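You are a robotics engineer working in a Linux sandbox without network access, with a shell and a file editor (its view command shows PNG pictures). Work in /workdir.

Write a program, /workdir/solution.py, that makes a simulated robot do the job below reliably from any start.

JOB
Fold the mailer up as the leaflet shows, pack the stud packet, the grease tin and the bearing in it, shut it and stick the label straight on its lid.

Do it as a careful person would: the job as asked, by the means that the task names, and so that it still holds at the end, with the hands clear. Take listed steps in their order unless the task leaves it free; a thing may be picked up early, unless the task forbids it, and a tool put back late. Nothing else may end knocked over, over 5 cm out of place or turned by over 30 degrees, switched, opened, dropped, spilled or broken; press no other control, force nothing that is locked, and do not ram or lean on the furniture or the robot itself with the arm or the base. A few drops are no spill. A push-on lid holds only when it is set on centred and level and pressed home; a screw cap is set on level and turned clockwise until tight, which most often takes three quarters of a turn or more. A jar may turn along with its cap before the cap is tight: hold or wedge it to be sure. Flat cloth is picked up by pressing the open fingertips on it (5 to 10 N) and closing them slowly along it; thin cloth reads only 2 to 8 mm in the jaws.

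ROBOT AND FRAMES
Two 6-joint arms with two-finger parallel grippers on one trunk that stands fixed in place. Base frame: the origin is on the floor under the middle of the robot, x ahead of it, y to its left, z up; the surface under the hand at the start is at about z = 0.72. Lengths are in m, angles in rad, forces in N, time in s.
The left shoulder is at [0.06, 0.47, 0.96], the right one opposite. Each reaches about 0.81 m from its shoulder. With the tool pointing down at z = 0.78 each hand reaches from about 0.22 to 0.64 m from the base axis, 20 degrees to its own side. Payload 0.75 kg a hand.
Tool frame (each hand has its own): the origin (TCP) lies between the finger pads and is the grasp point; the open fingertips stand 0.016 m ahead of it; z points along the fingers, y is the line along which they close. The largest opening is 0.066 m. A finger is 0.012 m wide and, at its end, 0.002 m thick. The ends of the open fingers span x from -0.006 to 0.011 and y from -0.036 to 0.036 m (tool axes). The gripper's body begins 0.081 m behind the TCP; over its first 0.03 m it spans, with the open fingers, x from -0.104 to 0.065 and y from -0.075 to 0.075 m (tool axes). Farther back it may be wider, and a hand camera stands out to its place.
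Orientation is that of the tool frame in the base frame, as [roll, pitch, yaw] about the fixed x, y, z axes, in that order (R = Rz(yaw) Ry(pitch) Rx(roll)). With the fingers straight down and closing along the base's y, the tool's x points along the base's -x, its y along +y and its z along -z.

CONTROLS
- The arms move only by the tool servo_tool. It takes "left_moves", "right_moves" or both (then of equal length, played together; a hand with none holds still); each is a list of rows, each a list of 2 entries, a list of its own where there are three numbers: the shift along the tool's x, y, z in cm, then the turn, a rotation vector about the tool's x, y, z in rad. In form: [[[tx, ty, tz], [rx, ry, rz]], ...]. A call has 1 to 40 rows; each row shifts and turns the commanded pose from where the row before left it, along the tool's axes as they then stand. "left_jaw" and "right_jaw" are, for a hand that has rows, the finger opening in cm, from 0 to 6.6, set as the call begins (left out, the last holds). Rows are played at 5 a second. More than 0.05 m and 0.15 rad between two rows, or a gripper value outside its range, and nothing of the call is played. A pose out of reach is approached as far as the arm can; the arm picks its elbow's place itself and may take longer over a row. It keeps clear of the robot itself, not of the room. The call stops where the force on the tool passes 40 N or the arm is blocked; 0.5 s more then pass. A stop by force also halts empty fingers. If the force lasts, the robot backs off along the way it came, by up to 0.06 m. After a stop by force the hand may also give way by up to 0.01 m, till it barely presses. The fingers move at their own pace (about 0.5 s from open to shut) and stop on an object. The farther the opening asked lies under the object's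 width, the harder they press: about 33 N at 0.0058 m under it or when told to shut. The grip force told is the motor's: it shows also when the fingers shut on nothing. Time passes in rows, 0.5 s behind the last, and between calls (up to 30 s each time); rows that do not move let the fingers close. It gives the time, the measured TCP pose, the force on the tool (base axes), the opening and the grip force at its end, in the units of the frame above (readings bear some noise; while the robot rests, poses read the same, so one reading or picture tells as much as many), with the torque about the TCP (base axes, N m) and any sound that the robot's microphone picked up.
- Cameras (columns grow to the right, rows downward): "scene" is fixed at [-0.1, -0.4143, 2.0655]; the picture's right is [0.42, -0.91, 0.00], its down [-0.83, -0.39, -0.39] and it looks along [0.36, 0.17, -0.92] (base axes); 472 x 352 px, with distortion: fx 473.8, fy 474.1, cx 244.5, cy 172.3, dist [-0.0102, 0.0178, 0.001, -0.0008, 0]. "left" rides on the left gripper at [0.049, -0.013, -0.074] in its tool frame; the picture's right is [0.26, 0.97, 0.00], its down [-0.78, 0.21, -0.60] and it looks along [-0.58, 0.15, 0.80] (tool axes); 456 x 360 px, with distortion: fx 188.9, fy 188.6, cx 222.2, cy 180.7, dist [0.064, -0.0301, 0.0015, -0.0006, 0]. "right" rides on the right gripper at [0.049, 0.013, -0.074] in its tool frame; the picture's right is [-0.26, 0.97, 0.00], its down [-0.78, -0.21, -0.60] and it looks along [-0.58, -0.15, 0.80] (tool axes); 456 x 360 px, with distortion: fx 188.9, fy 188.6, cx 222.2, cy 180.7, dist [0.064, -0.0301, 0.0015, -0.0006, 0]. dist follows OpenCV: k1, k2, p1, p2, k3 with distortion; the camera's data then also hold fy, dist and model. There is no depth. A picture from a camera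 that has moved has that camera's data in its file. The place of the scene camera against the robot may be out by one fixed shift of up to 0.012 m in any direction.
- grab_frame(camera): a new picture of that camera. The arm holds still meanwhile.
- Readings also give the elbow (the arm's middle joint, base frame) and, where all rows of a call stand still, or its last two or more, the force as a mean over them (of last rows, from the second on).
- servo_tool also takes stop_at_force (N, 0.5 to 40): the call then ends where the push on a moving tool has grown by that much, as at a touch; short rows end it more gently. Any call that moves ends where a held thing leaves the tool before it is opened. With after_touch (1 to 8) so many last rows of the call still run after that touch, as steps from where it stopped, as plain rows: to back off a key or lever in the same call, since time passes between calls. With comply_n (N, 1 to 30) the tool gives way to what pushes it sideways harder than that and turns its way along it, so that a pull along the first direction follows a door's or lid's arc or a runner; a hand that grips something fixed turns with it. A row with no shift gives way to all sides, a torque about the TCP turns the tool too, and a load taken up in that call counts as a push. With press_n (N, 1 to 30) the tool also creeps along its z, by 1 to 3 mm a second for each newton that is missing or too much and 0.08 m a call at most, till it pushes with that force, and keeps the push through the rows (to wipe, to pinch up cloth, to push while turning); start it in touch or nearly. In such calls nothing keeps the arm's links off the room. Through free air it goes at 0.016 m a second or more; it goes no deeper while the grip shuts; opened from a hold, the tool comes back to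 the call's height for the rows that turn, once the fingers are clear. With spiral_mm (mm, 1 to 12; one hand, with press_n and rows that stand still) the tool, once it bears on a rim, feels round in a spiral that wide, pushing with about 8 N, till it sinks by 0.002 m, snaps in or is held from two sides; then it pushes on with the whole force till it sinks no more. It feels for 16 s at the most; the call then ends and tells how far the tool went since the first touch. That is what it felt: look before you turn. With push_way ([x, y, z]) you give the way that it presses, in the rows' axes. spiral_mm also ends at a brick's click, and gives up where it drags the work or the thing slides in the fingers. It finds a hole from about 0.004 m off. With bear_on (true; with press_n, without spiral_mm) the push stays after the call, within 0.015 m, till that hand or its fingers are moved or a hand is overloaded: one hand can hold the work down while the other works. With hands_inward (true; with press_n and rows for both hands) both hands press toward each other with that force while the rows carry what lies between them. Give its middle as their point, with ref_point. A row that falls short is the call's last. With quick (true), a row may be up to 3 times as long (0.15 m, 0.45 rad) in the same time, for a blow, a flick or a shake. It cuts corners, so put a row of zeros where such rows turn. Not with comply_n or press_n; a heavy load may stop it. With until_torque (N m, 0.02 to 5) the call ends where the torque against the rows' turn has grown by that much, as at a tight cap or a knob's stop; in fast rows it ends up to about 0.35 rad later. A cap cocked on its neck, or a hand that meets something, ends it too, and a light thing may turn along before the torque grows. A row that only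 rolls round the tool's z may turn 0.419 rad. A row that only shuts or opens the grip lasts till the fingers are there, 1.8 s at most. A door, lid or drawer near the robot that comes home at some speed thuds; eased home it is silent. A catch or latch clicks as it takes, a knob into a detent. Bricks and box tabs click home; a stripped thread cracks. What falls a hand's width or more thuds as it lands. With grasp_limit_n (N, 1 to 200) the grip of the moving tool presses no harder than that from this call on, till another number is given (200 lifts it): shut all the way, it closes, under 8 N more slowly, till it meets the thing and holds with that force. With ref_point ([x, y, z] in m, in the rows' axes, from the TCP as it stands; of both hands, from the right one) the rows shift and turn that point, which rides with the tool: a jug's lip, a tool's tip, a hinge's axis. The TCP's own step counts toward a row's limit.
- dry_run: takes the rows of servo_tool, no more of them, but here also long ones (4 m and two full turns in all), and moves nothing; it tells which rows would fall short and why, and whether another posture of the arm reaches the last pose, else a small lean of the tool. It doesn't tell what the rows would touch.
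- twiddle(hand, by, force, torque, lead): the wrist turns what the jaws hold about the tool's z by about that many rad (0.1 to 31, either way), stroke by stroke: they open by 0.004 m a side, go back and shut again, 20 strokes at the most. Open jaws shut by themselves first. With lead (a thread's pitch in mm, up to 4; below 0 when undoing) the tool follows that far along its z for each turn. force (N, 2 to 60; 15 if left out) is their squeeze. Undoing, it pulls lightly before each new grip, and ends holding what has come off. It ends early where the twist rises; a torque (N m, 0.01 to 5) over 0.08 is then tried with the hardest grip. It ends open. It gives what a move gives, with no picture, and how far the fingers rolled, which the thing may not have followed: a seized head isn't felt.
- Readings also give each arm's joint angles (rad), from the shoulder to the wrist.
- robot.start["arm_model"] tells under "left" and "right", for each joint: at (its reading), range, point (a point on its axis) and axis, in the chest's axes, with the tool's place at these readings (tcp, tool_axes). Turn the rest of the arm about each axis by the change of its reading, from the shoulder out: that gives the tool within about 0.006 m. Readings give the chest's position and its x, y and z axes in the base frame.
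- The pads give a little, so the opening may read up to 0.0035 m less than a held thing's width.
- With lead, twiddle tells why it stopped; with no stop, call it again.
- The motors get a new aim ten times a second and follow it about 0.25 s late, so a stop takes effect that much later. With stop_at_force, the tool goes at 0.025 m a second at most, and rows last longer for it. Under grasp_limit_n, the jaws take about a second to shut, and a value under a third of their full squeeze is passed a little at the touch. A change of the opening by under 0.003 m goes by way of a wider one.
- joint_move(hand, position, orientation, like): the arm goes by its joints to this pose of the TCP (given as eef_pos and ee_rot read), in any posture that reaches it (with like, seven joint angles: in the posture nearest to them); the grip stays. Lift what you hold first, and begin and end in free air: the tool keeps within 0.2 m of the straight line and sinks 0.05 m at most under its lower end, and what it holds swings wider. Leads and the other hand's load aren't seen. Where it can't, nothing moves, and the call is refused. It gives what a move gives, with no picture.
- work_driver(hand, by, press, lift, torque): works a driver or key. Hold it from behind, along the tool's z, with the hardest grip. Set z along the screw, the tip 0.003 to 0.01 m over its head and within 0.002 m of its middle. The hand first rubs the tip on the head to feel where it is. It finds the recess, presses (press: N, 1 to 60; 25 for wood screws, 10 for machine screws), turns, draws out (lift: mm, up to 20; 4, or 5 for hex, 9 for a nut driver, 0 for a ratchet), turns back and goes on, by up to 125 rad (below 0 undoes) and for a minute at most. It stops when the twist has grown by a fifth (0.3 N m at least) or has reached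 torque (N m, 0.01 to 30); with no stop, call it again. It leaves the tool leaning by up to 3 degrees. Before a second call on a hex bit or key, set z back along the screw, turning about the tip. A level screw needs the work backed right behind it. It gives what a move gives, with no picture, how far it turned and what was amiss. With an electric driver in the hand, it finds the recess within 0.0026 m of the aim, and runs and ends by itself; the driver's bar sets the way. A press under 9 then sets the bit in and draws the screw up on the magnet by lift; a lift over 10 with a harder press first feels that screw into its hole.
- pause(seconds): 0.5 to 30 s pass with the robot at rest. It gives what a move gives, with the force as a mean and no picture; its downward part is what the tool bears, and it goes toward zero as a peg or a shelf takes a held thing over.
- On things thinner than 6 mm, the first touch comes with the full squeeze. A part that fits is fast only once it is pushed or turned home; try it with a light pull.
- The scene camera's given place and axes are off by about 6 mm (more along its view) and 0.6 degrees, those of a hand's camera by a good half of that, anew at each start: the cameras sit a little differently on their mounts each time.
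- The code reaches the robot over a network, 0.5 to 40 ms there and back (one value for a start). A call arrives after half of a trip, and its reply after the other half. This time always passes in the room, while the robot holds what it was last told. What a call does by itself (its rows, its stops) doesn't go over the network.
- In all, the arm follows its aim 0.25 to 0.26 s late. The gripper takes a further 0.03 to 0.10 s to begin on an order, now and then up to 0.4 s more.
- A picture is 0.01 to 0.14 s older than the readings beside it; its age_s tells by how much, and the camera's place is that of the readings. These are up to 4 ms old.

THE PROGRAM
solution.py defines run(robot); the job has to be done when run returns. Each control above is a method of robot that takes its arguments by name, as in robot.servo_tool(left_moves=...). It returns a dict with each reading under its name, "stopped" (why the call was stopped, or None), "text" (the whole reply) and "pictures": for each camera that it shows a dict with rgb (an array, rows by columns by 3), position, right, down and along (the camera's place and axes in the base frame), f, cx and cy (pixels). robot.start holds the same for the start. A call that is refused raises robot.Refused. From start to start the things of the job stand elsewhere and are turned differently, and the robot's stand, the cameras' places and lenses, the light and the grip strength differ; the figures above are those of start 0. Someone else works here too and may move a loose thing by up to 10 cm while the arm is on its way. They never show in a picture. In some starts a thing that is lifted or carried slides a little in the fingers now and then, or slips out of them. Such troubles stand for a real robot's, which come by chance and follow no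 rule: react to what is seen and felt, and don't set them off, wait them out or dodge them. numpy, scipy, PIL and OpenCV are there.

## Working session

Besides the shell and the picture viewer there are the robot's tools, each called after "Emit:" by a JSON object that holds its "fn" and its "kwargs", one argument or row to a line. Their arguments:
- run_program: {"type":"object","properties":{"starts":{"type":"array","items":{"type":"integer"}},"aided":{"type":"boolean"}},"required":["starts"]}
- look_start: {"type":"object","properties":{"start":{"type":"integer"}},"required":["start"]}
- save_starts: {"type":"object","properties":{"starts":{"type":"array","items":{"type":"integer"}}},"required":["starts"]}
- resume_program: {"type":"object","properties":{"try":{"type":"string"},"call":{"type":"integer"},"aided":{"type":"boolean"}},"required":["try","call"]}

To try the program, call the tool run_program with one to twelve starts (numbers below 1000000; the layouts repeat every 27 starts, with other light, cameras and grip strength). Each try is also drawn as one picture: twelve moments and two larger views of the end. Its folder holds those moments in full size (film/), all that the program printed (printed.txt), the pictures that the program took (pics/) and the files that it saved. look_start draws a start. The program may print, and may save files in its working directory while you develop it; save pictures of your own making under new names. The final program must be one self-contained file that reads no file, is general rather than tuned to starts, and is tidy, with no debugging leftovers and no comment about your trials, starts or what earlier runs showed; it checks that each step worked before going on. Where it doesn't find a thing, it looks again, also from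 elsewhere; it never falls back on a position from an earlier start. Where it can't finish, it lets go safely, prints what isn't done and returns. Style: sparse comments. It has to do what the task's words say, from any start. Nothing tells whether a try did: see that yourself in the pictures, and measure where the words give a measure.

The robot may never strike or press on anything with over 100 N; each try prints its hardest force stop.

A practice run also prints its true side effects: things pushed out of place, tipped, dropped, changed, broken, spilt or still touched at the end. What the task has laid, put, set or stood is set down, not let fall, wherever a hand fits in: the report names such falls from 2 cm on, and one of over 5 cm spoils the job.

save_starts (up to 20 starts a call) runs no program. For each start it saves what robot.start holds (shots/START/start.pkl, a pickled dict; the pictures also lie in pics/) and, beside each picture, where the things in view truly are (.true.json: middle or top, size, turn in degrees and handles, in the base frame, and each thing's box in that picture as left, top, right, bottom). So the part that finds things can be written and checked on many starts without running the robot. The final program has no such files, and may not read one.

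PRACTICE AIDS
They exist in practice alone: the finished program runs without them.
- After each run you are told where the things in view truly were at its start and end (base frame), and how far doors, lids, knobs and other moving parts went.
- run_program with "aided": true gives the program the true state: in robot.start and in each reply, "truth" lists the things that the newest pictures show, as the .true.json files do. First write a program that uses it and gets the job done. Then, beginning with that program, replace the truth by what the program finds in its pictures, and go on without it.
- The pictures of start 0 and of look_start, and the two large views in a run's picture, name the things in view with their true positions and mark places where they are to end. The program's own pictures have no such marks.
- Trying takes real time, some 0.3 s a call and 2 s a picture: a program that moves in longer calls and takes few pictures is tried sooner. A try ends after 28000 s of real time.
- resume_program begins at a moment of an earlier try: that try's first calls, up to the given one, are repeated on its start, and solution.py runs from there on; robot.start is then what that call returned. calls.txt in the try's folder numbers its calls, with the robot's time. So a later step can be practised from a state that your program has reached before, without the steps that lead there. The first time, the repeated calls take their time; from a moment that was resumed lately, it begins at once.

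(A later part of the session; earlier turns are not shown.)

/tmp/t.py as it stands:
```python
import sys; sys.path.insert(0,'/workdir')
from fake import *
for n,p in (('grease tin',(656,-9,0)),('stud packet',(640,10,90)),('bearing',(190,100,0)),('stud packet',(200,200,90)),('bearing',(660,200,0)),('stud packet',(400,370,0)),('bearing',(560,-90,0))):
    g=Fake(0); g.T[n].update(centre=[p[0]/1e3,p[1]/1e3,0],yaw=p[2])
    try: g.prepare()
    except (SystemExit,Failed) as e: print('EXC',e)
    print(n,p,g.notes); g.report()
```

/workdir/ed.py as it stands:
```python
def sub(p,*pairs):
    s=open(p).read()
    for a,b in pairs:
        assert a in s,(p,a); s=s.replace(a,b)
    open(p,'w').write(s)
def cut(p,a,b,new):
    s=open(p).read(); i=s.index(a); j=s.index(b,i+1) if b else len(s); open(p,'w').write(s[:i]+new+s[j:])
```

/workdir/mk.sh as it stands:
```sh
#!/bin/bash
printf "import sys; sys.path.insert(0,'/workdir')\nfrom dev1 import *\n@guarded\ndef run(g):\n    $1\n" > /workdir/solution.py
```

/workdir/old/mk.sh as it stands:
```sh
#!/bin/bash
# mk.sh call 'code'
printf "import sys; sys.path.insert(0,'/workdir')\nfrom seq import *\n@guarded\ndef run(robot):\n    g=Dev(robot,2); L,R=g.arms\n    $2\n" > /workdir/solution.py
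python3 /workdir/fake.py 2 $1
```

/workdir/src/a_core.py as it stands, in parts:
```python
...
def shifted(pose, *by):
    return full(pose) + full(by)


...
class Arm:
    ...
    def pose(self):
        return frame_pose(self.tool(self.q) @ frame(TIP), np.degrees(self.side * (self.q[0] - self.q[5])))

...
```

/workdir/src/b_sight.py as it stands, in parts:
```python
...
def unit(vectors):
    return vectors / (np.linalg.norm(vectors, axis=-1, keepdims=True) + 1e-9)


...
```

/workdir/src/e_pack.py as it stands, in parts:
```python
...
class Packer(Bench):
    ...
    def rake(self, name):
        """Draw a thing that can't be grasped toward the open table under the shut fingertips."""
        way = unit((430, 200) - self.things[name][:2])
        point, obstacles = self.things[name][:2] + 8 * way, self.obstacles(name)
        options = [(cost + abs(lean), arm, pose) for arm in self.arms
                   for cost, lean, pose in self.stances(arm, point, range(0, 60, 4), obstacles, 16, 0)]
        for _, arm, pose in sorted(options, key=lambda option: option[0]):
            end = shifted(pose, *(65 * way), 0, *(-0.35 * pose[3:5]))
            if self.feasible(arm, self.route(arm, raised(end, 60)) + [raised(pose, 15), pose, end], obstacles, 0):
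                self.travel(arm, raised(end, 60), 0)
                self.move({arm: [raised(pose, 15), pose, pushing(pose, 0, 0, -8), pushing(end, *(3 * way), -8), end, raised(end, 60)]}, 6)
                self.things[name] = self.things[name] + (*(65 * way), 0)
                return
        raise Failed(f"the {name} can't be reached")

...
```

```bash
cd /workdir && python3 - <<'E'
from ed import *
sub('src/e_pack.py',("way = unit((430, 200) - self.things[name][:2])","way = unit((400, 0.7 * self.things[name][1] - 30) - self.things[name][:2])"),
("options = [(cost + abs(lean), arm, pose) for arm in self.arms\n","options = [(cost + lean, arm, pose, easing) for arm in self.arms for easing in (0.3, 0.2, 0)\n"),
("for _, arm, pose in sorted(options, key=lambda option: option[0]):\n            end = shifted(pose, *(65 * way), 0, *(-0.35 * pose[3:5]))","for _, arm, pose, easing in sorted(options, key=lambda option: option[0]):\n            end = shifted(pose, *(65 * way), 0, *(-easing * pose[3:5]))"))
E
python3 /tmp/t.py | grep -v '^(\|^time'; ./mk.sh "g.prepare(); g.fold(); g.pack(); g.shut(); g.label(); g.look(); g.say('DONE')"
```

```text
EXC 
grease tin (656, -9, 0) ['bel(0 1)', '>(380 -140)', 'stl(0 -118)', '>(315 -137)']
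stud packet (640, 10, 90) ['grl(38 -20)', '>(250 57)', 'stl(45 -72)', '>(315 73)', 'bel(0 71)', '>(380 130)']
bearing (190, 100, 0) ['grl(38 -20)', '>(250 57)', 'stl(0 62)', '>(380 -140)', 'bel(38 -181)', '>(315 73)']
stud packet (200, 200, 90) ['grl(38 -20)', '>(250 57)', 'bel(0 61)', '>(380 -140)', 'stl(0 -86)', '>(315 -137)']
bearing (660, 200, 0) ['bel(45 -4)', '>(315 73)', 'grl(38 -20)', '>(250 57)', 'stl(0 62)', '>(380 -140)']
stud packet (400, 370, 0) ['stl(38 24)', '>(380 50)', 'grl(38 -20)', '>(250 57)', 'bel(0 61)', '>(315 -137)']
bearing (560, -90, 0) ['grl(38 -20)', '>(250 57)', 'stl(0 62)', '>(380 -140)', 'ber(12 47)', '>(10 45)', 'bel(0 -144)', '>(315 -137)']
a_core.Failed: the grease tin can't be reached
```

Emit:
{"fn": "run_program", "kwargs": {
  "starts": [0,1,3,7,14,20,24,25],
  "aided": true
}}

```text
start 0: the program ran to its end; ended at 883 s after 461 calls; force stops 0; side effects: none; picture: runs/062_start0/film.png
truly, at the start (base frame, m): mailer middle [0.301, -0.114, 0.721], turned -81.0 degrees; stud packet middle [0.33, 0.173, 0.728], turned -118.0 degrees; mailer inside top [0.305, -0.114, 0.723], turned -81.0 degrees; grease tin middle [0.597, 0.024, 0.728], turned -102.0 degrees; bearing middle [0.418, 0.061, 0.728], turned 3.0 degrees; label middle [0.34, -0.428, 0.795], turned -114.0 degrees; mailer left inner wall middle [0.27, 0.069, 0.721], turned to -0.0 degrees (shut 90.0, open 0.0); mailer left wall top middle [0.276, 0.036, 0.721], turned to -0.0 degrees (shut 90.0, open 0.0); mailer right inner wall middle [0.332, -0.298, 0.721], turned to -0.0 degrees (shut 90.0, open 0.0); mailer left outer wall middle [0.281, 0.003, 0.721], turned to -0.0 degrees (shut 90.0, open 0.0); label feeder middle [0.381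, -0.447, 0.757], turned -114.0 degrees; mailer right wall top middle [0.326, -0.265, 0.721], turned to -0.0 degrees (shut 90.0, open 0.0); mailer right outer wall middle [0.321, -0.232, 0.721], turned to -0.0 degrees (shut 90.0, open 0.0); mailer left back ear middle [0.363, 0.005, 0.721], turned to 0.0 degrees (shut 90.0, open 0.0); mailer right back ear middle [0.398, -0.207, 0.721], turned to 0.0 degrees (shut 90.0, open 0.0); mailer left front ear middle [0.204, -0.022, 0.721], turned to -0.0 degrees (shut 90.0, open 0.0)
truly, at the end (base frame, m): label middle [0.375, 0.002, 0.782], turned -90.0 degrees; mailer left wall top middle [0.375, 0.109, 0.783], turned to 83.9 degrees (shut 90.0, open 0.0); mailer right wall top middle [0.374, -0.061, 0.783], turned to 85.7 degrees (shut 90.0, open 0.0); mailer right outer wall middle [0.374, -0.065, 0.752], turned to 89.6 degrees (shut 90.0, open 0.0); mailer left outer wall middle [0.375, 0.112, 0.752], turned to 89.6 degrees (shut 90.0, open 0.0); mailer left inner wall middle [0.375, 0.105, 0.754], turned to 95.4 degrees (shut 90.0, open 0.0); mailer right inner wall middle [0.374, -0.057, 0.753], turned to 93.6 degrees (shut 90.0, open 0.0); mailer right lid wing middle [0.375, -0.049, 0.758], turned to 101.8 degrees (shut 90.0, open 0.0); mailer lid middle [0.375, 0.024, 0.78], turned to 91.5 degrees (shut 90.0, open 0.0); mailer back wall middle [0.425, 0.024, 0.752], turned to 91.2 degrees (shut 90.0, open 0.0); mailer tuck flap middle [0.325, 0.024, 0.751], turned to 88.0 degrees (shut 90.0, open 0.0); mailer front wall middle [0.321, 0.024, 0.752], turned to 87.5 degrees (shut 90.0, open 0.0); label feeder middle [0.381, -0.446, 0.757], turned -115.0 degrees; spacer bush middle [0.358, 0.5, 0.731], turned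 -90.0 degrees; punch plate middle [0.258, 0.51, 0.746], turned -90.0 degrees; leaflet middle [0.583, -0.492, 0.863], turned -88.0 degrees
truly, parts that move: mailer left inner wall turns from 90 (shut) to 0 (open) degrees: -0 at the start, -0 to 111 on the way, 95.4 at the end; mailer left wall top turns from 90 (shut) to 0 (open) degrees: -0 at the start, -0.5 to 97.8 on the way, 83.9 at the end; mailer right inner wall turns from 90 (shut) to 0 (open) degrees: -0 at the start, -0 to 110 on the way, 93.6 at the end; mailer left outer wall turns from 90 (shut) to 0 (open) degrees: -0 at the start, -0.1 to 90.4 on the way, 89.6 at the end; mailer right wall top turns from 90 (shut) to 0 (open) degrees: -0 at the start, -1 to 98.6 on the way, 85.7 at the end; mailer right outer wall turns from 90 (shut) to 0 (open) degrees: -0 at the start, -1.6 to 90.4 on the way, 89.6 at the end; mailer left back ear turns from 90 (shut) to 0 (open) degrees: 0 at the start, -4.4 to 160.4 on the way, 89.5 at the end; mailer right back ear turns from 90 (shut) to 0 (open) degrees: 0 at the start, -4.4 to 156.9 on the way, 89.5 at the end

start 1: the program ran to its end; ended at 71 s after 50 calls; force stops 0; side effects: none; picture: runs/062_start1/film.png
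truly, at the start (base frame, m): mailer middle [0.423, -0.119, 0.721], turned 144.0 degrees; stud packet middle [0.329, 0.122, 0.728], turned 27.0 degrees; mailer inside top [0.421, -0.122, 0.723], turned 144.0 degrees; grease tin middle [0.534, 0.143, 0.728], turned 141.0 degrees; bearing middle [0.527, 0.051, 0.728], turned 105.0 degrees; label middle [0.251, -0.434, 0.795], turned -124.0 degrees; mailer left back ear middle [0.463, -0.247, 0.721], turned to 0.0 degrees (shut 90.0, open 0.0); mailer left lid wing middle [0.409, -0.309, 0.721], turned to 0.0 degrees (shut 90.0, open 0.0); mailer left wall top middle [0.547, -0.208, 0.721], turned to -0.0 degrees (shut 90.0, open 0.0); mailer left outer wall middle [0.52, -0.188, 0.721], turned to -0.0 degrees (shut 90.0, open 0.0); mailer left inner wall middle [0.574, -0.227, 0.721], turned to -0.0 degrees (shut 90.0, open 0.0); mailer back wall middle [0.375, -0.185, 0.721], turned to -0.0 degrees (shut 90.0, open 0.0); mailer lid middle [0.328, -0.251, 0.721], turned to -0.0 degrees (shut 90.0, open 0.0); leaflet middle [0.553, -0.529, 0.863], turned -87.0 degrees; mailer tuck flap middle [0.284, -0.313, 0.721], turned to -0.0 degrees (shut 90.0, open 0.0); mailer left front ear middle [0.558, -0.116, 0.721], turned to -0.0 degrees (shut 90.0, open 0.0)
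truly, at the end (base frame, m): mailer middle [0.423, -0.119, 0.721], turned 144.0 degrees; stud packet middle [0.329, 0.122, 0.728], turned 27.0 degrees; mailer inside top [0.421, -0.122, 0.723], turned 144.0 degrees; grease tin middle [0.534, 0.143, 0.728], turned 141.0 degrees; bearing middle [0.527, 0.051, 0.728], turned 105.0 degrees; label middle [0.251, -0.434, 0.795], turned -124.0 degrees; mailer right front ear middle [0.383, 0.01, 0.721], turned to -0.0 degrees (shut 90.0, open 0.0); label feeder middle [0.289, -0.459, 0.757], turned -124.0 degrees; mailer front wall middle [0.471, -0.052, 0.721], turned to 0.0 degrees (shut 90.0, open 0.0); mailer tuck flap middle [0.284, -0.313, 0.721], turned to -0.0 degrees (shut 90.0, open 0.0); mailer left front ear middle [0.558, -0.116, 0.721], turned to -0.0 degrees (shut 90.0, open 0.0); mailer right outer wall middle [0.327, -0.049, 0.721], turned to -0.0 degrees (shut 90.0, open 0.0); mailer right wall top middle [0.299, -0.029, 0.721], turned to -0.0 degrees (shut 90.0, open 0.0); mailer lid middle [0.328, -0.251, 0.721], turned to -0.0 degrees (shut 90.0, open 0.0); mailer left lid wing middle [0.409, -0.309, 0.721], turned to 0.0 degrees (shut 90.0, open 0.0); mailer right inner wall middle [0.272, -0.01, 0.721], turned to -0.0 degrees (shut 90.0, open 0.0)
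truly, parts that move: mailer left back ear turns from 90 (shut) to 0 (open) degrees: 0 at the start, 0 to 0 on the way, 0 at the end; mailer left lid wing turns from 90 (shut) to 0 (open) degrees: 0 at the start, 0 to 0 on the way, 0 at the end; mailer left wall top turns from 90 (shut) to 0 (open) degrees: -0 at the start, -0 to -0 on the way, -0 at the end; mailer left outer wall turns from 90 (shut) to 0 (open) degrees: -0 at the start, -0 to -0 on the way, -0 at the end; mailer left inner wall turns from 90 (shut) to 0 (open) degrees: -0 at the start, -0 to -0 on the way, -0 at the end; mailer back wall turns from 90 (shut) to 0 (open) degrees: -0 at the start, -0 to -0 on the way, -0 at the end; mailer lid turns from 90 (shut) to 0 (open) degrees: -0 at the start, -0 to -0 on the way, -0 at the end; mailer tuck flap turns from 90 (shut) to 0 (open) degrees: -0 at the start, -0 to -0 on the way, -0 at the end

start 3: the program ran to its end; ended at 245 s after 183 calls; force stops 0; side effects: none; picture: runs/062_start3/film.png
truly, at the start (base frame, m): mailer middle [0.33, -0.152, 0.721], turned -88.0 degrees; stud packet middle [0.259, 0.191, 0.728], turned -110.0 degrees; mailer inside top [0.334, -0.152, 0.723], turned -88.0 degrees; grease tin middle [0.545, 0.089, 0.728], turned 156.0 degrees; bearing middle [0.472, 0.043, 0.728], turned 2.0 degrees; label middle [0.25, -0.481, 0.795], turned -111.0 degrees; mailer left inner wall middle [0.325, 0.034, 0.721], turned to -0.0 degrees (shut 90.0, open 0.0); mailer left wall top middle [0.326, 0.001, 0.721], turned to -0.0 degrees (shut 90.0, open 0.0); mailer left outer wall middle [0.327, -0.033, 0.721], turned to -0.0 degrees (shut 90.0, open 0.0); mailer left back ear middle [0.408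, -0.042, 0.721], turned to 0.0 degrees (shut 90.0, open 0.0); mailer right back ear middle [0.414, -0.257, 0.721], turned to 0.0 degrees (shut 90.0, open 0.0); mailer left front ear middle [0.246, -0.047, 0.721], turned to -0.0 degrees (shut 90.0, open 0.0); mailer right lid wing middle [0.495, -0.246, 0.721], turned to 0.0 degrees (shut 90.0, open 0.0); mailer right outer wall middle [0.334, -0.271, 0.721], turned to -0.0 degrees (shut 90.0, open 0.0); mailer right wall top middle [0.335, -0.305, 0.721], turned to -0.0 degrees (shut 90.0, open 0.0); leaflet middle [0.575, -0.486, 0.863], turned -101.0 degrees
truly, at the end (base frame, m): mailer middle [0.33, -0.152, 0.721], turned -88.0 degrees; stud packet middle [0.259, 0.191, 0.728], turned -110.0 degrees; mailer inside top [0.334, -0.152, 0.723], turned -88.0 degrees; grease tin middle [0.584, 0.316, 0.728], turned -152.0 degrees; bearing middle [0.472, 0.043, 0.728], turned 2.0 degrees; label middle [0.25, -0.481, 0.795], turned -111.0 degrees; mailer left inner wall middle [0.325, 0.034, 0.721], turned to -0.0 degrees (shut 90.0, open 0.0); mailer left wall top middle [0.326, 0.001, 0.721], turned to -0.0 degrees (shut 90.0, open 0.0); mailer left outer wall middle [0.327, -0.033, 0.721], turned to -0.0 degrees (shut 90.0, open 0.0); mailer left front ear middle [0.246, -0.047, 0.721], turned to -0.0 degrees (shut 90.0, open 0.0); mailer left back ear middle [0.408, -0.042, 0.721], turned to 0.0 degrees (shut 90.0, open 0.0); mailer front wall middle [0.248, -0.154, 0.721], turned to 0.0 degrees (shut 90.0, open 0.0); mailer left lid wing middle [0.49, -0.048, 0.721], turned to 0.0 degrees (shut 90.0, open 0.0); mailer back wall middle [0.412, -0.149, 0.721], turned to -0.0 degrees (shut 90.0, open 0.0); label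 feeder middle [0.292, -0.498, 0.757], turned -111.0 degrees; mailer lid middle [0.493, -0.147, 0.721], turned to -0.0 degrees (shut 90.0, open 0.0)
truly, parts that move: mailer left inner wall turns from 90 (shut) to 0 (open) degrees: -0 at the start, -0 to -0 on the way, -0 at the end; mailer left wall top turns from 90 (shut) to 0 (open) degrees: -0 at the start, -0 to -0 on the way, -0 at the end; mailer left outer wall turns from 90 (shut) to 0 (open) degrees: -0 at the start, -0 to -0 on the way, -0 at the end; mailer left back ear turns from 90 (shut) to 0 (open) degrees: 0 at the start, 0 to 0 on the way, 0 at the end; mailer right back ear turns from 90 (shut) to 0 (open) degrees: 0 at the start, 0 to 0 on the way, 0 at the end; mailer left front ear turns from 90 (shut) to 0 (open) degrees: -0 at the start, -0 to -0 on the way, -0 at the end; mailer right lid wing turns from 90 (shut) to 0 (open) degrees: 0 at the start, 0 to 0 on the way, 0 at the end; mailer right outer wall turns from 90 (shut) to 0 (open) degrees: -0 at the start, -0 to -0 on the way, -0 at the end

start 7: the program ran to its end; ended at 636 s after 339 calls; force stops 0; side effects: none; picture: runs/062_start7/film.png
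truly, at the start (base frame, m): mailer middle [0.261, -0.042, 0.721], turned -78.0 degrees; stud packet middle [0.451, 0.242, 0.728], turned 135.0 degrees; mailer inside top [0.265, -0.041, 0.723], turned -78.0 degrees; grease tin middle [0.336, 0.195, 0.728], turned -89.0 degrees; bearing middle [0.57, 0.168, 0.728], turned -55.0 degrees; label middle [0.351, -0.337, 0.795], turned -102.0 degrees; mailer right outer wall middle [0.286, -0.158, 0.721], turned to -0.0 degrees (shut 90.0, open 0.0); mailer right back ear middle [0.362, -0.13, 0.721], turned to 0.0 degrees (shut 90.0, open 0.0); mailer right wall top middle [0.293, -0.192, 0.721], turned to -0.0 degrees (shut 90.0, open 0.0); mailer right inner wall middle [0.3, -0.224, 0.721], turned to -0.0 degrees (shut 90.0, open 0.0); mailer left lid wing middle [0.399, 0.089, 0.721], turned to 0.0 degrees (shut 90.0, open 0.0); mailer left back ear middle [0.317, 0.08, 0.721], turned to 0.0 degrees (shut 90.0, open 0.0); mailer back wall middle [0.341, -0.025, 0.721], turned to -0.0 degrees (shut 90.0, open 0.0); mailer left inner wall middle [0.222, 0.14, 0.721], turned to -0.0 degrees (shut 90.0, open 0.0); mailer right front ear middle [0.205, -0.164, 0.721], turned to -0.0 degrees (shut 90.0, open 0.0); mailer right lid wing middle [0.441, -0.105, 0.721], turned to 0.0 degrees (shut 90.0, open 0.0)
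truly, at the end (base frame, m): mailer middle [0.378, 0.041, 0.721], turned -73.0 degrees; stud packet middle [0.585, 0.31, 0.728], turned 38.0 degrees; mailer inside top [0.382, 0.042, 0.723], turned -73.0 degrees; grease tin middle [0.585, 0.245, 0.728], turned -88.0 degrees; bearing middle [0.588, 0.376, 0.728], turned -55.0 degrees; label middle [0.351, -0.337, 0.795], turned -102.0 degrees; mailer left back ear middle [0.383, 0.138, 0.752], turned to 71.9 degrees (shut 90.0, open 0.0); mailer left front ear middle [0.327, 0.113, 0.75], turned to 92.6 degrees (shut 90.0, open 0.0); mailer left outer wall middle [0.344, 0.155, 0.722], turned to 0.6 degrees (shut 90.0, open 0.0); mailer left wall top middle [0.334, 0.187, 0.722], turned to 0.3 degrees (shut 90.0, open 0.0); mailer left lid wing middle [0.409, 0.154, 0.832], turned to -2.4 degrees (shut 90.0, open 0.0); mailer left inner wall middle [0.325, 0.218, 0.729], turned to 12.9 degrees (shut 90.0, open 0.0); mailer right wall top middle [0.402, -0.041, 0.783], turned to 85.0 degrees (shut 90.0, open 0.0); mailer back wall middle [0.43, 0.056, 0.752], turned to 85.3 degrees (shut 90.0, open 0.0); mailer front wall middle [0.329, 0.026, 0.752], turned to 91.3 degrees (shut 90.0, open 0.0); mailer right front ear middle [0.375, -0.049, 0.75], turned to 89.5 degrees (shut 90.0, open 0.0)
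truly, parts that move: mailer right outer wall turns from 90 (shut) to 0 (open) degrees: -0 at the start, -3.9 to 90.4 on the way, 89.6 at the end; mailer right back ear turns from 90 (shut) to 0 (open) degrees: 0 at the start, -4 to 150 on the way, 89.4 at the end; mailer right wall top turns from 90 (shut) to 0 (open) degrees: -0 at the start, -0.7 to 98.6 on the way, 85 at the end; mailer right inner wall turns from 90 (shut) to 0 (open) degrees: -0 at the start, -0 to 104.4 on the way, 94.3 at the end; mailer left lid wing turns from 90 (shut) to 0 (open) degrees: 0 at the start, -16.3 to 39.7 on the way, -2.4 at the end; mailer left back ear turns from 90 (shut) to 0 (open) degrees: 0 at the start, -4 to 160.8 on the way, 71.9 at the end; mailer back wall turns from 90 (shut) to 0 (open) degrees: -0 at the start, -0 to 87.6 on the way, 85.3 at the end; mailer left inner wall turns from 90 (shut) to 0 (open) degrees: -0 at the start, -0 to 35.9 on the way, 12.9 at the end

start 14: the program ran to its end; ended at 578 s after 304 calls; force stops 0; side effects: kit box right side is still touched; kit box right inner is still touched; picture: runs/062_start14/film.png
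truly, at the start (base frame, m): mailer middle [0.318, -0.216, 0.721], turned -79.0 degrees; stud packet middle [0.334, 0.094, 0.728], turned 142.0 degrees; mailer inside top [0.322, -0.216, 0.723], turned -79.0 degrees; grease tin middle [0.509, 0.23, 0.728], turned -134.0 degrees; bearing middle [0.427, 0.039, 0.728], turned 144.0 degrees; label middle [0.236, -0.539, 0.795], turned -98.0 degrees; leaflet middle [0.535, -0.544, 0.863], turned -89.0 degrees; mailer right inner wall middle [0.354, -0.399, 0.721], turned to -0.0 degrees (shut 90.0, open 0.0); mailer right wall top middle [0.348, -0.366, 0.721], turned to -0.0 degrees (shut 90.0, open 0.0); mailer left inner wall middle [0.282, -0.034, 0.721], turned to -0.0 degrees (shut 90.0, open 0.0); mailer right outer wall middle [0.341, -0.333, 0.721], turned to -0.0 degrees (shut 90.0, open 0.0); mailer left wall top middle [0.288, -0.067, 0.721], turned to -0.0 degrees (shut 90.0, open 0.0); mailer right back ear middle [0.418, -0.306, 0.721], turned to 0.0 degrees (shut 90.0, open 0.0); label feeder middle [0.281, -0.546, 0.757], turned -98.0 degrees; mailer left outer wall middle [0.295, -0.1, 0.721], turned to -0.0 degrees (shut 90.0, open 0.0); mailer right front ear middle [0.26, -0.338, 0.721], turned to -0.0 degrees (shut 90.0, open 0.0)
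truly, at the end (base frame, m): mailer middle [0.372, 0.02, 0.721], turned -92.0 degrees; stud packet middle [0.585, 0.251, 0.728], turned 24.0 degrees; mailer inside top [0.376, 0.02, 0.723], turned -92.0 degrees; grease tin middle [0.588, 0.385, 0.728], turned 84.0 degrees; bearing middle [0.585, 0.317, 0.728], turned 147.0 degrees; label middle [0.236, -0.539, 0.795], turned -98.0 degrees; mailer left front ear middle [0.346, 0.106, 0.75], turned to 90.2 degrees (shut 90.0, open 0.0); mailer right front ear middle [0.34, -0.064, 0.75], turned to 89.6 degrees (shut 90.0, open 0.0); mailer right inner wall middle [0.369, -0.062, 0.754], turned to 99.0 degrees (shut 90.0, open 0.0); mailer right outer wall middle [0.369, -0.068, 0.752], turned to 90.1 degrees (shut 90.0, open 0.0); mailer right wall top middle [0.369, -0.065, 0.783], turned to 81.4 degrees (shut 90.0, open 0.0); mailer right back ear middle [0.4, -0.066, 0.752], turned to 89.6 degrees (shut 90.0, open 0.0); mailer left back ear middle [0.408, 0.113, 0.752], turned to 66.9 degrees (shut 90.0, open 0.0); mailer left outer wall middle [0.376, 0.139, 0.722], turned to 0.9 degrees (shut 90.0, open 0.0); mailer front wall middle [0.321, 0.022, 0.752], turned to 90.7 degrees (shut 90.0, open 0.0); mailer left wall top middle [0.377, 0.173, 0.723], turned to -1.0 degrees (shut 90.0, open 0.0)
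truly, parts that move: mailer right inner wall turns from 90 (shut) to 0 (open) degrees: -0 at the start, -0 to 110 on the way, 99 at the end; mailer right wall top turns from 90 (shut) to 0 (open) degrees: -0 at the start, -0.4 to 97.3 on the way, 81.4 at the end; mailer left inner wall turns from 90 (shut) to 0 (open) degrees: -0 at the start, -0 to 35.5 on the way, 13.9 at the end; mailer right outer wall turns from 90 (shut) to 0 (open) degrees: -0 at the start, -5.3 to 90.4 on the way, 90.1 at the end; mailer left wall top turns from 90 (shut) to 0 (open) degrees: -0 at the start, -1 to 2.1 on the way, -1 at the end; mailer right back ear turns from 90 (shut) to 0 (open) degrees: 0 at the start, -4 to 156.6 on the way, 89.6 at the end; mailer left outer wall turns from 90 (shut) to 0 (open) degrees: -0 at the start, -0.1 to 1.6 on the way, 0.9 at the end; mailer right front ear turns from 90 (shut) to 0 (open) degrees: -0 at the start, -8.3 to 158.8 on the way, 89.6 at the end

start 20: the program ran to its end; ended at 86 s after 65 calls; force stops 0; side effects: none; picture: runs/062_start20/film.png
truly, at the start (base frame, m): mailer middle [0.312, -0.093, 0.721], turned -106.0 degrees; stud packet middle [0.539, 0.233, 0.728], turned 145.0 degrees; mailer inside top [0.315, -0.094, 0.723], turned -106.0 degrees; grease tin middle [0.222, 0.139, 0.728], turned 31.0 degrees; bearing middle [0.398, 0.243, 0.728], turned -99.0 degrees; label middle [0.38, -0.383, 0.795], turned -105.0 degrees; mailer left inner wall middle [0.363, 0.085, 0.721], turned to -0.0 degrees (shut 90.0, open 0.0); mailer left wall top middle [0.354, 0.054, 0.721], turned to -0.0 degrees (shut 90.0, open 0.0); mailer left outer wall middle [0.344, 0.021, 0.721], turned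 to -0.0 degrees (shut 90.0, open 0.0); mailer left front ear middle [0.264, 0.032, 0.721], turned to -0.0 degrees (shut 90.0, open 0.0); mailer right outer wall middle [0.279, -0.208, 0.721], turned to -0.0 degrees (shut 90.0, open 0.0); mailer right back ear middle [0.36, -0.219, 0.721], turned to 0.0 degrees (shut 90.0, open 0.0); mailer back wall middle [0.391, -0.116, 0.721], turned to -0.0 degrees (shut 90.0, open 0.0); mailer right wall top middle [0.27, -0.24, 0.721], turned to -0.0 degrees (shut 90.0, open 0.0); mailer left back ear middle [0.419, -0.012, 0.721], turned to 0.0 degrees (shut 90.0, open 0.0); mailer right front ear middle [0.205, -0.175, 0.721], turned to -0.0 degrees (shut 90.0, open 0.0)
truly, at the end (base frame, m): mailer middle [0.312, -0.093, 0.721], turned -106.0 degrees; stud packet middle [0.539, 0.233, 0.728], turned 145.0 degrees; mailer inside top [0.315, -0.094, 0.723], turned -106.0 degrees; grease tin middle [0.222, 0.139, 0.728], turned 31.0 degrees; bearing middle [0.398, 0.243, 0.728], turned -99.0 degrees; label middle [0.38, -0.383, 0.795], turned -105.0 degrees; mailer front wall middle [0.233, -0.071, 0.721], turned to 0.0 degrees (shut 90.0, open 0.0); mailer right front ear middle [0.205, -0.175, 0.721], turned to -0.0 degrees (shut 90.0, open 0.0); mailer right outer wall middle [0.279, -0.208, 0.721], turned to -0.0 degrees (shut 90.0, open 0.0); mailer back wall middle [0.391, -0.116, 0.721], turned to -0.0 degrees (shut 90.0, open 0.0); punch plate middle [0.258, 0.51, 0.746], turned -90.0 degrees; mailer left front ear middle [0.264, 0.032, 0.721], turned to -0.0 degrees (shut 90.0, open 0.0); mailer right wall top middle [0.27, -0.24, 0.721], turned to -0.0 degrees (shut 90.0, open 0.0); mailer left outer wall middle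 [0.344, 0.021, 0.721], turned to -0.0 degrees (shut 90.0, open 0.0); mailer right back ear middle [0.36, -0.219, 0.721], turned to 0.0 degrees (shut 90.0, open 0.0); staking punch middle [0.443, 0.436, 0.757], turned -90.0 degrees
truly, parts that move: mailer left inner wall turns from 90 (shut) to 0 (open) degrees: -0 at the start, -0 to -0 on the way, -0 at the end; mailer left wall top turns from 90 (shut) to 0 (open) degrees: -0 at the start, -0 to -0 on the way, -0 at the end; mailer left outer wall turns from 90 (shut) to 0 (open) degrees: -0 at the start, -0 to -0 on the way, -0 at the end; mailer left front ear turns from 90 (shut) to 0 (open) degrees: -0 at the start, -0 to -0 on the way, -0 at the end; mailer right outer wall turns from 90 (shut) to 0 (open) degrees: -0 at the start, -0 to -0 on the way, -0 at the end; mailer right back ear turns from 90 (shut) to 0 (open) degrees: 0 at the start, 0 to 0 on the way, 0 at the end; mailer back wall turns from 90 (shut) to 0 (open) degrees: -0 at the start, -0 to -0 on the way, -0 at the end; mailer right wall top turns from 90 (shut) to 0 (open) degrees: -0 at the start, -0 to -0 on the way, -0 at the end

start 24: the program ran to its end; ended at 1574 s after 775 calls; force stops 0; side effects: kit grease was dropped, not set down; grease tin was let fall 6 cm into its place; picture: runs/062_start24/film.png
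truly, at the start (base frame, m): mailer middle [0.319, -0.187, 0.721], turned -89.0 degrees; stud packet middle [0.252, 0.126, 0.728], turned -154.0 degrees; mailer inside top [0.323, -0.187, 0.723], turned -89.0 degrees; grease tin middle [0.348, 0.083, 0.728], turned 125.0 degrees; bearing middle [0.57, 0.077, 0.728], turned 94.0 degrees; label middle [0.221, -0.482, 0.795], turned -93.0 degrees; mailer right back ear middle [0.401, -0.293, 0.721], turned to 0.0 degrees (shut 90.0, open 0.0); mailer right lid wing middle [0.483, -0.284, 0.721], turned to 0.0 degrees (shut 90.0, open 0.0); mailer right outer wall middle [0.32, -0.306, 0.721], turned to -0.0 degrees (shut 90.0, open 0.0); mailer right wall top middle [0.321, -0.34, 0.721], turned to -0.0 degrees (shut 90.0, open 0.0); mailer right inner wall middle [0.321, -0.372, 0.721], turned to -0.0 degrees (shut 90.0, open 0.0); mailer back wall middle [0.401, -0.186, 0.721], turned to -0.0 degrees (shut 90.0, open 0.0); mailer lid middle [0.481, -0.184, 0.721], turned to -0.0 degrees (shut 90.0, open 0.0); mailer left inner wall middle [0.316, -0.001, 0.721], turned to -0.0 degrees (shut 90.0, open 0.0); leaflet middle [0.52, -0.549, 0.863], turned -88.0 degrees; mailer left wall top middle [0.317, -0.034, 0.721], turned to -0.0 degrees (shut 90.0, open 0.0)
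truly, at the end (base frame, m): mailer middle [0.322, 0.014, 0.721], turned -87.0 degrees; stud packet middle [0.581, 0.32, 0.728], turned 41.0 degrees; mailer inside top [0.326, 0.014, 0.723], turned -87.0 degrees; grease tin middle [0.299, -0.013, 0.731], turned -71.0 degrees; bearing middle [0.302, 0.001, 0.747], turned 92.0 degrees; label middle [0.221, -0.482, 0.795], turned -93.0 degrees; mailer left lid wing middle [0.367, 0.115, 0.832], turned to 8.4 degrees (shut 90.0, open 0.0); mailer right lid wing middle [0.356, -0.057, 0.83], turned to 101.2 degrees (shut 90.0, open 0.0); mailer left wall top middle [0.318, 0.099, 0.783], turned to 82.2 degrees (shut 90.0, open 0.0); mailer right wall top middle [0.326, -0.071, 0.783], turned to 79.3 degrees (shut 90.0, open 0.0); mailer left outer wall middle [0.318, 0.102, 0.752], turned to 89.6 degrees (shut 90.0, open 0.0); mailer right outer wall middle [0.326, -0.075, 0.752], turned to 89.6 degrees (shut 90.0, open 0.0); mailer left inner wall middle [0.319, 0.095, 0.754], turned to 97.1 degrees (shut 90.0, open 0.0); mailer right inner wall middle [0.326, -0.067, 0.754], turned to 99.9 degrees (shut 90.0, open 0.0); mailer left front ear middle [0.289, 0.098, 0.751], turned to 89.4 degrees (shut 90.0, open 0.0); mailer right back ear middle [0.358, -0.07, 0.753], turned to 89.4 degrees (shut 90.0, open 0.0)
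truly, parts that move: mailer right back ear turns from 90 (shut) to 0 (open) degrees: 0 at the start, -3.8 to 156.8 on the way, 89.4 at the end; mailer right lid wing turns from 90 (shut) to 0 (open) degrees: 0 at the start, -9.2 to 172 on the way, 101.2 at the end; mailer right outer wall turns from 90 (shut) to 0 (open) degrees: -0 at the start, -3.5 to 90.4 on the way, 89.6 at the end; mailer right wall top turns from 90 (shut) to 0 (open) degrees: -0 at the start, -0.5 to 88.1 on the way, 79.3 at the end; mailer right inner wall turns from 90 (shut) to 0 (open) degrees: -0 at the start, -0 to 110.7 on the way, 99.9 at the end; mailer back wall turns from 90 (shut) to 0 (open) degrees: -0 at the start, -0 to 89 on the way, 84.4 at the end; mailer lid turns from 90 (shut) to 0 (open) degrees: -0 at the start, -2.8 to 13.8 on the way, 11.5 at the end; mailer left inner wall turns from 90 (shut) to 0 (open) degrees: -0 at the start, -0 to 104.7 on the way, 97.1 at the end

start 25: the program ran to its end; ended at 667 s after 368 calls; force stops 0; side effects: none; picture: runs/062_start25/film.png
truly, at the start (base frame, m): mailer middle [0.341, -0.088, 0.721], turned -121.0 degrees; stud packet middle [0.311, 0.148, 0.728], turned -71.0 degrees; mailer inside top [0.344, -0.09, 0.723], turned -121.0 degrees; grease tin middle [0.562, 0.012, 0.728], turned 122.0 degrees; bearing middle [0.427, 0.239, 0.728], turned -169.0 degrees; label middle [0.389, -0.446, 0.795], turned -71.0 degrees; mailer right lid wing middle [0.428, -0.257, 0.721], turned to 0.0 degrees (shut 90.0, open 0.0); label feeder middle [0.432, -0.431, 0.757], turned -71.0 degrees; mailer right back ear middle [0.354, -0.222, 0.721], turned to 0.0 degrees (shut 90.0, open 0.0);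 mailer lid middle [0.48, -0.172, 0.721], turned to -0.0 degrees (shut 90.0, open 0.0); mailer tuck flap middle [0.545, -0.212, 0.721], turned to -0.0 degrees (shut 90.0, open 0.0); mailer back wall middle [0.411, -0.131, 0.721], turned to -0.0 degrees (shut 90.0, open 0.0); mailer right outer wall middle [0.279, -0.19, 0.721], turned to -0.0 degrees (shut 90.0, open 0.0); mailer right wall top middle [0.262, -0.219, 0.721], turned to -0.0 degrees (shut 90.0, open 0.0); mailer right inner wall middle [0.245, -0.247, 0.721], turned to -0.0 degrees (shut 90.0, open 0.0); mailer left front ear middle [0.327, 0.046, 0.721], turned to -0.0 degrees (shut 90.0, open 0.0)
truly, at the end (base frame, m): mailer middle [0.378, 0.017, 0.721], turned -90.0 degrees; stud packet middle [0.584, 0.255, 0.728], turned -152.0 degrees; mailer inside top [0.382, 0.017, 0.723], turned -90.0 degrees; grease tin middle [0.585, 0.322, 0.728], turned -172.0 degrees; bearing middle [0.582, 0.384, 0.728], turned 53.0 degrees; label middle [0.389, -0.446, 0.795], turned -71.0 degrees; mailer left front ear middle [0.35, 0.102, 0.75], turned to 90.2 degrees (shut 90.0, open 0.0); mailer left back ear middle [0.41, 0.112, 0.751], turned to 63.7 degrees (shut 90.0, open 0.0); mailer left outer wall middle [0.378, 0.136, 0.722], turned to 0.7 degrees (shut 90.0, open 0.0); mailer left wall top middle [0.378, 0.17, 0.722], turned to 0.2 degrees (shut 90.0, open 0.0); mailer right wall top middle [0.378, -0.068, 0.783], turned to 79.3 degrees (shut 90.0, open 0.0); mailer front wall middle [0.327, 0.017, 0.752], turned to 90.6 degrees (shut 90.0, open 0.0); mailer right lid wing middle [0.431, -0.083, 0.832], turned to 1.2 degrees (shut 90.0, open 0.0); mailer left lid wing middle [0.432, 0.116, 0.832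], turned to 1.5 degrees (shut 90.0, open 0.0); mailer left inner wall middle [0.378, 0.202, 0.729], turned to 12.8 degrees (shut 90.0, open 0.0); mailer back wall middle [0.43, 0.017, 0.752], turned to 88.8 degrees (shut 90.0, open 0.0)
truly, parts that move: mailer right lid wing turns from 90 (shut) to 0 (open) degrees: 0 at the start, 0 to 1.5 on the way, 1.2 at the end; mailer right back ear turns from 90 (shut) to 0 (open) degrees: 0 at the start, -4.4 to 158 on the way, 89.5 at the end; mailer lid turns from 90 (shut) to 0 (open) degrees: -0 at the start, -0.4 to 2.2 on the way, -0.1 at the end; mailer tuck flap turns from 90 (shut) to 0 (open) degrees: -0 at the start, -0 to 0.2 on the way, 0.2 at the end; mailer back wall turns from 90 (shut) to 0 (open) degrees: -0 at the start, -0.1 to 90.8 on the way, 88.8 at the end; mailer right outer wall turns from 90 (shut) to 0 (open) degrees: -0 at the start, -3.6 to 90.4 on the way, 89.6 at the end; mailer right wall top turns from 90 (shut) to 0 (open) degrees: -0 at the start, -0.9 to 90.2 on the way, 79.3 at the end; mailer right inner wall turns from 90 (shut) to 0 (open) degrees: -0 at the start, -0.1 to 111.7 on the way, 99.9 at the end
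```

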